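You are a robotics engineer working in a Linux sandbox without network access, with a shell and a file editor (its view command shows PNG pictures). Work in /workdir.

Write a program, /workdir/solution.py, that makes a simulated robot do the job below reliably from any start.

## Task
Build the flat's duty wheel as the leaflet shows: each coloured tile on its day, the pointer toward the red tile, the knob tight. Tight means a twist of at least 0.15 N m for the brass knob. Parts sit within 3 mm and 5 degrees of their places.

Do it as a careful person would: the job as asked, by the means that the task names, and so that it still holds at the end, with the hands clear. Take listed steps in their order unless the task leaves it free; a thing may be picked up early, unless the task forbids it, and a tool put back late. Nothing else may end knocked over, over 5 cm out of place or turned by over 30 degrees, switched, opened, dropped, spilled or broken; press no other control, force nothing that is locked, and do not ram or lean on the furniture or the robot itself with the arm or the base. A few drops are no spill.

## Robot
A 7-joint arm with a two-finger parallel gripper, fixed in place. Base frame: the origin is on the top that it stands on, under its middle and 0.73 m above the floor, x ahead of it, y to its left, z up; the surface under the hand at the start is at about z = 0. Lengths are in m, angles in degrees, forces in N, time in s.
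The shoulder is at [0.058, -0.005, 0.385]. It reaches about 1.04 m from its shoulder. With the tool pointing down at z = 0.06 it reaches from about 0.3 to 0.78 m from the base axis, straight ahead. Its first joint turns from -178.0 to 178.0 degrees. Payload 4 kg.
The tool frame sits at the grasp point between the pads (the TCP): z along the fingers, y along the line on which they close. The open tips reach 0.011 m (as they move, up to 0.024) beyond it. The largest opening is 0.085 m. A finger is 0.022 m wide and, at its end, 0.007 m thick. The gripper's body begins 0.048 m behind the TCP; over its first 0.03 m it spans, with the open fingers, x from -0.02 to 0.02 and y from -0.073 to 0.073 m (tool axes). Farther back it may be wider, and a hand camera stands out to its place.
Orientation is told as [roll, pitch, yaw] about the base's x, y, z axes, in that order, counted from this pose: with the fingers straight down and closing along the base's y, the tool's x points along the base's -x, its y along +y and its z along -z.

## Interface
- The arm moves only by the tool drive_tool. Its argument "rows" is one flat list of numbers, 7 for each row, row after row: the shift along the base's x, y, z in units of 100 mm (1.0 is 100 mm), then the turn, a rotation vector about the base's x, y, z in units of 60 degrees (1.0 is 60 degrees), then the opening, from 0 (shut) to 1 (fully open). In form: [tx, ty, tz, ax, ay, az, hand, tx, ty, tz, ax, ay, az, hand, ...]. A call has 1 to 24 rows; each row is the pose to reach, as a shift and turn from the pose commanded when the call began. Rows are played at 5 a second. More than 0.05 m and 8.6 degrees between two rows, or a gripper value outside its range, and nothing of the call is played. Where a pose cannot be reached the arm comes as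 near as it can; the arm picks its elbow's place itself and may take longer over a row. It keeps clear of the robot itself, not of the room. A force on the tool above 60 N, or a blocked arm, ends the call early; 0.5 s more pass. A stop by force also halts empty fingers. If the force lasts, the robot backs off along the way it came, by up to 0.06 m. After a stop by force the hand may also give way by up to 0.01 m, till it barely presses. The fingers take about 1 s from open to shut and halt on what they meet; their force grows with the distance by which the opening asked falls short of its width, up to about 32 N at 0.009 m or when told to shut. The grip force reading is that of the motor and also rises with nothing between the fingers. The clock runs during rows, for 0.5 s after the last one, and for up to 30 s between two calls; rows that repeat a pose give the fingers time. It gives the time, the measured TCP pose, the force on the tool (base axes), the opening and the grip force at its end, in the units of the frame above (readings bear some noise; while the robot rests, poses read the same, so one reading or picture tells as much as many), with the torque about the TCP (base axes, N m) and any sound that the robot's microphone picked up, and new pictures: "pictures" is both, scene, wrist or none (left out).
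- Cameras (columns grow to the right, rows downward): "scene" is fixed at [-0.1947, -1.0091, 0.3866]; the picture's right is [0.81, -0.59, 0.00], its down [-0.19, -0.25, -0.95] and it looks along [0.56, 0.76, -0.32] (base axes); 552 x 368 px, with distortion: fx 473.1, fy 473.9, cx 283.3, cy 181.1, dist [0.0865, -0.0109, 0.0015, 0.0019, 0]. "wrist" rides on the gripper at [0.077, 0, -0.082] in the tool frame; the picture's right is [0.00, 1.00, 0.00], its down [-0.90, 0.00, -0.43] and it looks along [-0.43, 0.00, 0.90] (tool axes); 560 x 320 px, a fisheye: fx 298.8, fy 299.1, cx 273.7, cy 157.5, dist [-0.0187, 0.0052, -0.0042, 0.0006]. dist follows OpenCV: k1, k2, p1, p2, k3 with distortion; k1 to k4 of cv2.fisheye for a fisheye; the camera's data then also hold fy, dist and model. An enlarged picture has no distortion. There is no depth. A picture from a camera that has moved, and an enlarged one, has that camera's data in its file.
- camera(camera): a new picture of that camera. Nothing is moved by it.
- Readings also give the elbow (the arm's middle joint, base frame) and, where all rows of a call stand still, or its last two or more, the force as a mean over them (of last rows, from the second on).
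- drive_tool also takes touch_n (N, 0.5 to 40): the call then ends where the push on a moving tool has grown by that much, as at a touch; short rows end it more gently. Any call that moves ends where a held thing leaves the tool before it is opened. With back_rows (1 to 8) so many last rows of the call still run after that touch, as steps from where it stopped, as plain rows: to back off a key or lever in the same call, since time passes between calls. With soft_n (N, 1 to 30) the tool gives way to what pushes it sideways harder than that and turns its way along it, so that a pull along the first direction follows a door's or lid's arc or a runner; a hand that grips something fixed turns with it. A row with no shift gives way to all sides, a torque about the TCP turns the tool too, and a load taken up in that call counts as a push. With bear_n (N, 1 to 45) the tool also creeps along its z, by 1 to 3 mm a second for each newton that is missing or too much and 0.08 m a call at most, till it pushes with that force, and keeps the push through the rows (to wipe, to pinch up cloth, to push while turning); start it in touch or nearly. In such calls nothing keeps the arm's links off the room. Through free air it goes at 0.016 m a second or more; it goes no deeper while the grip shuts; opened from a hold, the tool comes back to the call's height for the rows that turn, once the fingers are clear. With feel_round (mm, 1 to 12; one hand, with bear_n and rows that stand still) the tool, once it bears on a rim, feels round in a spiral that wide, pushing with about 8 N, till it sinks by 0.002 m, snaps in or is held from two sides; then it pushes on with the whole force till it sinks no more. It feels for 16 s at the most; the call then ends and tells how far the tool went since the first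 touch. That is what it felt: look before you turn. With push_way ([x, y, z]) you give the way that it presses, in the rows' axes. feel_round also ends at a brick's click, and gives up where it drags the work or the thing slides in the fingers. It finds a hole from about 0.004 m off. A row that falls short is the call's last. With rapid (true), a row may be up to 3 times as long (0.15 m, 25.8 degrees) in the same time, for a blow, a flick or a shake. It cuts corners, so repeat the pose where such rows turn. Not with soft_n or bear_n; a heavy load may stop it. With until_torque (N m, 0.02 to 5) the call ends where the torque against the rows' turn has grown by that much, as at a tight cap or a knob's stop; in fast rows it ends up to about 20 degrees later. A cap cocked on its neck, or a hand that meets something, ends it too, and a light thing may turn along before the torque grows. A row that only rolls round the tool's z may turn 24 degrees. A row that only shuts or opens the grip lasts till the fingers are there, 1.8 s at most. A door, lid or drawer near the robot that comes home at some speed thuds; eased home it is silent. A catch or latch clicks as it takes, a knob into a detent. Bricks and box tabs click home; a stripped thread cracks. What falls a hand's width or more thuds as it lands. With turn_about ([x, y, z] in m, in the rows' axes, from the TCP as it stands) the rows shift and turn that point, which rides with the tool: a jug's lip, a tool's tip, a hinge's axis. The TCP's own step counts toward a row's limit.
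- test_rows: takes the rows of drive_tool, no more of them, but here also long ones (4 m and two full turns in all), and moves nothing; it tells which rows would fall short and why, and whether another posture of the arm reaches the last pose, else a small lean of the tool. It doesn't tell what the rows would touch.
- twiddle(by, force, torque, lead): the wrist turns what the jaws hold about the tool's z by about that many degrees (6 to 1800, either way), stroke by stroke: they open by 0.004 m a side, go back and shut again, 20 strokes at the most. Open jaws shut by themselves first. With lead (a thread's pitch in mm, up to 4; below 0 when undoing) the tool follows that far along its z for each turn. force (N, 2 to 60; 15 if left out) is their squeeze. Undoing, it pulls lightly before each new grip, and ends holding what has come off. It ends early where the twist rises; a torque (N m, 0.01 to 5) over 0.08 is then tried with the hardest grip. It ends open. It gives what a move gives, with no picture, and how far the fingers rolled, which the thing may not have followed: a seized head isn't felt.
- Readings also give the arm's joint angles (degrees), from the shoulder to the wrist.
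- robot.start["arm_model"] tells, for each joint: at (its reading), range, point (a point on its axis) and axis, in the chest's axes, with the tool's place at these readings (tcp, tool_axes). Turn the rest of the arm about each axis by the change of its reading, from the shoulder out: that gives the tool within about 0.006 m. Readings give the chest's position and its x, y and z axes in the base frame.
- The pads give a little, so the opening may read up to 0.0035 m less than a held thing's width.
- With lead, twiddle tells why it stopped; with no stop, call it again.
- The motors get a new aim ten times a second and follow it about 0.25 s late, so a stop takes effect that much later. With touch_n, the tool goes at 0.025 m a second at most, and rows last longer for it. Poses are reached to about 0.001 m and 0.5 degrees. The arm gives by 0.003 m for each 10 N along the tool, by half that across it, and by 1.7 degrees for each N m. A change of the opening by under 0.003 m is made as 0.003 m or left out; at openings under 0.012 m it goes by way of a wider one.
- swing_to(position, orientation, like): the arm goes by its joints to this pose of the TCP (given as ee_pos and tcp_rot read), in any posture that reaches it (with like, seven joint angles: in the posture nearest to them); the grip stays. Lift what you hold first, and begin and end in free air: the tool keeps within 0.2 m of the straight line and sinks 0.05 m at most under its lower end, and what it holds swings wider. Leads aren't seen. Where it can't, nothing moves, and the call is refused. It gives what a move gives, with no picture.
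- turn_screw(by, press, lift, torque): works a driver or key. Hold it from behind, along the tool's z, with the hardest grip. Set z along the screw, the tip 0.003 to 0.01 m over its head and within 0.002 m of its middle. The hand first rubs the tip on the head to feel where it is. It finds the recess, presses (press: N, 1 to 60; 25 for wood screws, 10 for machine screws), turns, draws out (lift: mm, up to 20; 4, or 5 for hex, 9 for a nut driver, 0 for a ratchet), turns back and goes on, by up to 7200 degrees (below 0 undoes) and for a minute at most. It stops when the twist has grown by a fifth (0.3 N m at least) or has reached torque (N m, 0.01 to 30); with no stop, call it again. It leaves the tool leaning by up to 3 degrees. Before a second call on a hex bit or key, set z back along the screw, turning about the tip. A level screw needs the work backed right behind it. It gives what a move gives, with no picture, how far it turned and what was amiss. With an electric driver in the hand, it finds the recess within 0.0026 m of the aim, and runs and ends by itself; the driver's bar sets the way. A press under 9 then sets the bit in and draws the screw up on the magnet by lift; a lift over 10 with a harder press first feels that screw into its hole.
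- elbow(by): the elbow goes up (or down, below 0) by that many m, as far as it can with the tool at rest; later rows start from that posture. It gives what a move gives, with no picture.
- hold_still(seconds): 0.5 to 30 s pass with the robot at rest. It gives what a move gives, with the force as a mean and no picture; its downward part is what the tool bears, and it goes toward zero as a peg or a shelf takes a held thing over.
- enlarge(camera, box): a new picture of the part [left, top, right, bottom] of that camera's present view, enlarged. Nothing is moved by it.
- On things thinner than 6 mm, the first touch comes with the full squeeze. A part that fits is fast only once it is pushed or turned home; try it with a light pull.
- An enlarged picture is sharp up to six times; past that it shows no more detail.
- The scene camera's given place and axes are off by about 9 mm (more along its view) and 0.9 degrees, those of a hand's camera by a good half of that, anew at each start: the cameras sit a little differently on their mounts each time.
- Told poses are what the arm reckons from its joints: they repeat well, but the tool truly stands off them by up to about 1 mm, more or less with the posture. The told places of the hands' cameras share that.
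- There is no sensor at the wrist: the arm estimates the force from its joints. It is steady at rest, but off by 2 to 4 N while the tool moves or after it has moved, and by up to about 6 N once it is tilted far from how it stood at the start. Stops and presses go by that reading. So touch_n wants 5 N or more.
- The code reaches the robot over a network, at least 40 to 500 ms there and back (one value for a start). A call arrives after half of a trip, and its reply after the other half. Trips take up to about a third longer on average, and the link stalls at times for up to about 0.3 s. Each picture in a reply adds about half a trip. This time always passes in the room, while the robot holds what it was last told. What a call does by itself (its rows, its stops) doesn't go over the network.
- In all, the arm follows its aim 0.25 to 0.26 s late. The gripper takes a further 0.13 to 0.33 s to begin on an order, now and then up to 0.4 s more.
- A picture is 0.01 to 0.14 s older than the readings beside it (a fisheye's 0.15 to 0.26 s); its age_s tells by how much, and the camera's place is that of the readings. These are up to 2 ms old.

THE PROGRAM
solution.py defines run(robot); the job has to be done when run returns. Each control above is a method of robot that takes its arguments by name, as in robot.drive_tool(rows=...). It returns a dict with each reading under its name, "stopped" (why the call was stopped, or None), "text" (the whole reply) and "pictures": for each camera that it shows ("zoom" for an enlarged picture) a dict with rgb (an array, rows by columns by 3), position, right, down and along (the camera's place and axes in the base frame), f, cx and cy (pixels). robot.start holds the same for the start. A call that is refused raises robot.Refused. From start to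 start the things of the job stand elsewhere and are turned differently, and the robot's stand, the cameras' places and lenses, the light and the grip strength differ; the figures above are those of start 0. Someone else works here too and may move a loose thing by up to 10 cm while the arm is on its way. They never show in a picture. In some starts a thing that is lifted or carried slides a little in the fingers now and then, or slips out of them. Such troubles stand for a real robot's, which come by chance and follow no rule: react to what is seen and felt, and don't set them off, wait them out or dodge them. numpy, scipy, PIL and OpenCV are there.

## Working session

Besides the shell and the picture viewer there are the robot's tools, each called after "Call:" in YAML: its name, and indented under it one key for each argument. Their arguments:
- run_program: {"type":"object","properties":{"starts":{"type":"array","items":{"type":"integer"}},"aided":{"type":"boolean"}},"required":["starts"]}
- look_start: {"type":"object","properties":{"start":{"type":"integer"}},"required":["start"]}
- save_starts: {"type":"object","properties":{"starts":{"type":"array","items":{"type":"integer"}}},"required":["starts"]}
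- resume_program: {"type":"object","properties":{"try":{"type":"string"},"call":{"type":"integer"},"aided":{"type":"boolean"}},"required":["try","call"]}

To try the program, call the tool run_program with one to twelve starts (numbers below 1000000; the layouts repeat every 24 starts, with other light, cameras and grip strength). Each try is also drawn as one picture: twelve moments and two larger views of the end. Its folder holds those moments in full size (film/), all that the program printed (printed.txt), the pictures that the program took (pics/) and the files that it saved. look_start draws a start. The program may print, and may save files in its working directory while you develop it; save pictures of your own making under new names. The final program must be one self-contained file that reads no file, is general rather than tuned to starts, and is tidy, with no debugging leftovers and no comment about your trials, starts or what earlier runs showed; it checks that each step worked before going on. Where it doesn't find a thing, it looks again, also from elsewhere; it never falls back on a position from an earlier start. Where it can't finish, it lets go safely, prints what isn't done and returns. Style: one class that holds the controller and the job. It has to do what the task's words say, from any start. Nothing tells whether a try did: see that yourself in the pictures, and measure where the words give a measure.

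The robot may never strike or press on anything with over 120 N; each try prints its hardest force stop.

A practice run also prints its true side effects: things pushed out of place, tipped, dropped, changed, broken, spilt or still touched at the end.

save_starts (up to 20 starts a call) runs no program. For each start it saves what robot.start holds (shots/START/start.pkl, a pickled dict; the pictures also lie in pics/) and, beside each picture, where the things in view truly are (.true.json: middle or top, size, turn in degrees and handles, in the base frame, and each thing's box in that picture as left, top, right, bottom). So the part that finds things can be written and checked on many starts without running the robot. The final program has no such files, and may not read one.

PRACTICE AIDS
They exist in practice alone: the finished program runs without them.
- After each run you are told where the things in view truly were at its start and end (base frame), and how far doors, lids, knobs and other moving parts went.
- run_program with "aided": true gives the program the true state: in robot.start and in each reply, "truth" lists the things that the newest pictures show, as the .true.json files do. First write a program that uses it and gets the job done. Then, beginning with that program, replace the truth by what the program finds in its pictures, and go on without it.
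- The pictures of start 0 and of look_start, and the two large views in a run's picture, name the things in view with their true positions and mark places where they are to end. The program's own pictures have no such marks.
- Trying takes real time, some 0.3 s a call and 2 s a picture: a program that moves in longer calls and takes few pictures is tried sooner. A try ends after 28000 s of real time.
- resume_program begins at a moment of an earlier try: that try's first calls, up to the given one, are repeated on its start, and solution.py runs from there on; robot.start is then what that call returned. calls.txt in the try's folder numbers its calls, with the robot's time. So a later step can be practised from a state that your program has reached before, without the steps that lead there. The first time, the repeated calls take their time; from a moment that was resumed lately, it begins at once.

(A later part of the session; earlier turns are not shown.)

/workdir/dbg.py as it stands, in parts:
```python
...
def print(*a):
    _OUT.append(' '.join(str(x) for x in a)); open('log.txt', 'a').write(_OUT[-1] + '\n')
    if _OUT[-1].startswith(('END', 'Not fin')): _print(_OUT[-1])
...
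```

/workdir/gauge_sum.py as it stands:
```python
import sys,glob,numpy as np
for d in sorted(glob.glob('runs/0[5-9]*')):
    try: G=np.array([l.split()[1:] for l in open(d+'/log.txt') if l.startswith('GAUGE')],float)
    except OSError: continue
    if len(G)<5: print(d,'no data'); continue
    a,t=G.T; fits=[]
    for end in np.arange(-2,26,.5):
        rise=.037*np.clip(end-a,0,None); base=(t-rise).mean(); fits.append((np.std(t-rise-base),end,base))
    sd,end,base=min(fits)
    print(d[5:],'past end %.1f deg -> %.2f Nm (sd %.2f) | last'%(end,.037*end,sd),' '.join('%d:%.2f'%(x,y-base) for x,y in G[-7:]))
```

Call:
resume_program:
  try: "057_start144"
  call: 254
  aided: true

```text
start 144: the program ran to its end; ended at 648 s after 103 calls; force stops 0; side effects: none; picture: runs/060_start144/film.png
truly, at the start (base frame, m): red duty tile middle [0.38, -0.525, 0.016], turned -82.0 degrees; blue duty tile middle [0.285, 0.005, 0.016], turned -102.0 degrees; white duty tile middle [0.321, -0.65, 0.016], turned -12.0 degrees; green duty tile middle [0.38, -0.125, 0.016], turned -76.0 degrees; orange duty tile middle [0.433, 0.019, 0.016], turned 123.0 degrees; purple duty tile middle [0.285, -0.525, 0.016], turned -99.0 degrees; yellow duty tile middle [0.285, -0.125, 0.016], turned -87.0 degrees; wooden collar middle [0.059, -0.312, 0.009], turned -150.0 degrees; black pointer middle [0.195, -0.642, 0.023], turned -180.0 degrees; brass knob middle [0.185, -0.015, 0.021], turned -90.0 degrees; duty wheel base middle [0.309, -0.325, 0.037], turned -90.0 degrees; grey craft mat middle [0.295, -0.325, 0.009], turned -90.0 degrees; pizza box lid flap middle [0.3, -0.64, -0.13], turned to 0.0 degrees (shut 90.0, open 0.0)
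truly, at the end (base frame, m): red duty tile middle [0.365, -0.326, 0.034], turned -90.0 degrees; blue duty tile middle [0.339, -0.381, 0.034], turned -142.0 degrees; white duty tile middle [0.279, -0.393, 0.034], turned 167.0 degrees; green duty tile middle [0.233, -0.355, 0.034], turned 115.0 degrees; orange duty tile middle [0.233, -0.295, 0.034], turned 64.0 degrees; purple duty tile middle [0.281, -0.257, 0.034], turned 13.0 degrees; yellow duty tile middle [0.34, -0.271, 0.034], turned -39.0 degrees; wooden collar middle [0.296, -0.326, 0.035], turned -111.0 degrees; black pointer middle [0.313, -0.325, 0.049], turned -91.0 degrees; brass knob middle [0.296, -0.325, 0.067], turned -140.0 degrees; duty wheel base middle [0.309, -0.326, 0.037], turned -90.0 degrees; grey craft mat middle [0.295, -0.325, 0.009], turned -90.0 degrees; duty wheel leaflet middle [0.604, -0.382, 0.133], turned -82.0 degrees; pizza box lid flap middle [0.3, -0.64, -0.13], turned to 0.0 degrees (shut 90.0, open 0.0); brown potting mat middle [0.32, -0.325, -0.266], turned -90.0 degrees
truly, parts that move: pizza box lid flap turns from 90 (shut) to 0 (open) degrees: 0 at the start, 0 to 0 on the way, 0 at the end
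END
```

```bash
cd /workdir; cp solution_v10.py solution.py; python3 gauge_sum.py | tail -3
```

```text
058_start143 past end 11.0 deg -> 0.41 Nm (sd 0.10) | last 6:0.19 5:0.20 4:-0.02 3:0.35 1:0.25 0:0.51 -1:0.59
059_start148 past end 12.5 deg -> 0.46 Nm (sd 0.10) | last 7:0.46 5:0.10 4:0.36 2:0.35 1:0.39 0:0.45 -1:0.50
060_start144 past end 9.0 deg -> 0.33 Nm (sd 0.14) | last 1:0.26 1:0.21 1:0.22 1:0.20 1:0.11 1:0.12 1:0.13
```

```bash
cd /workdir; cmp solution.py runs/057_start143/solution.py && echo "solution.py is the file that ran the last 12 tries"; grep -nE "open\(|pickle|truth|DEBUG|GAUGE" solution.py; grep -c "^class " solution.py; python3 -c "import solution; print('imports ok')"
```

```text
solution.py is the file that ran the last 12 tries
1
imports ok
```

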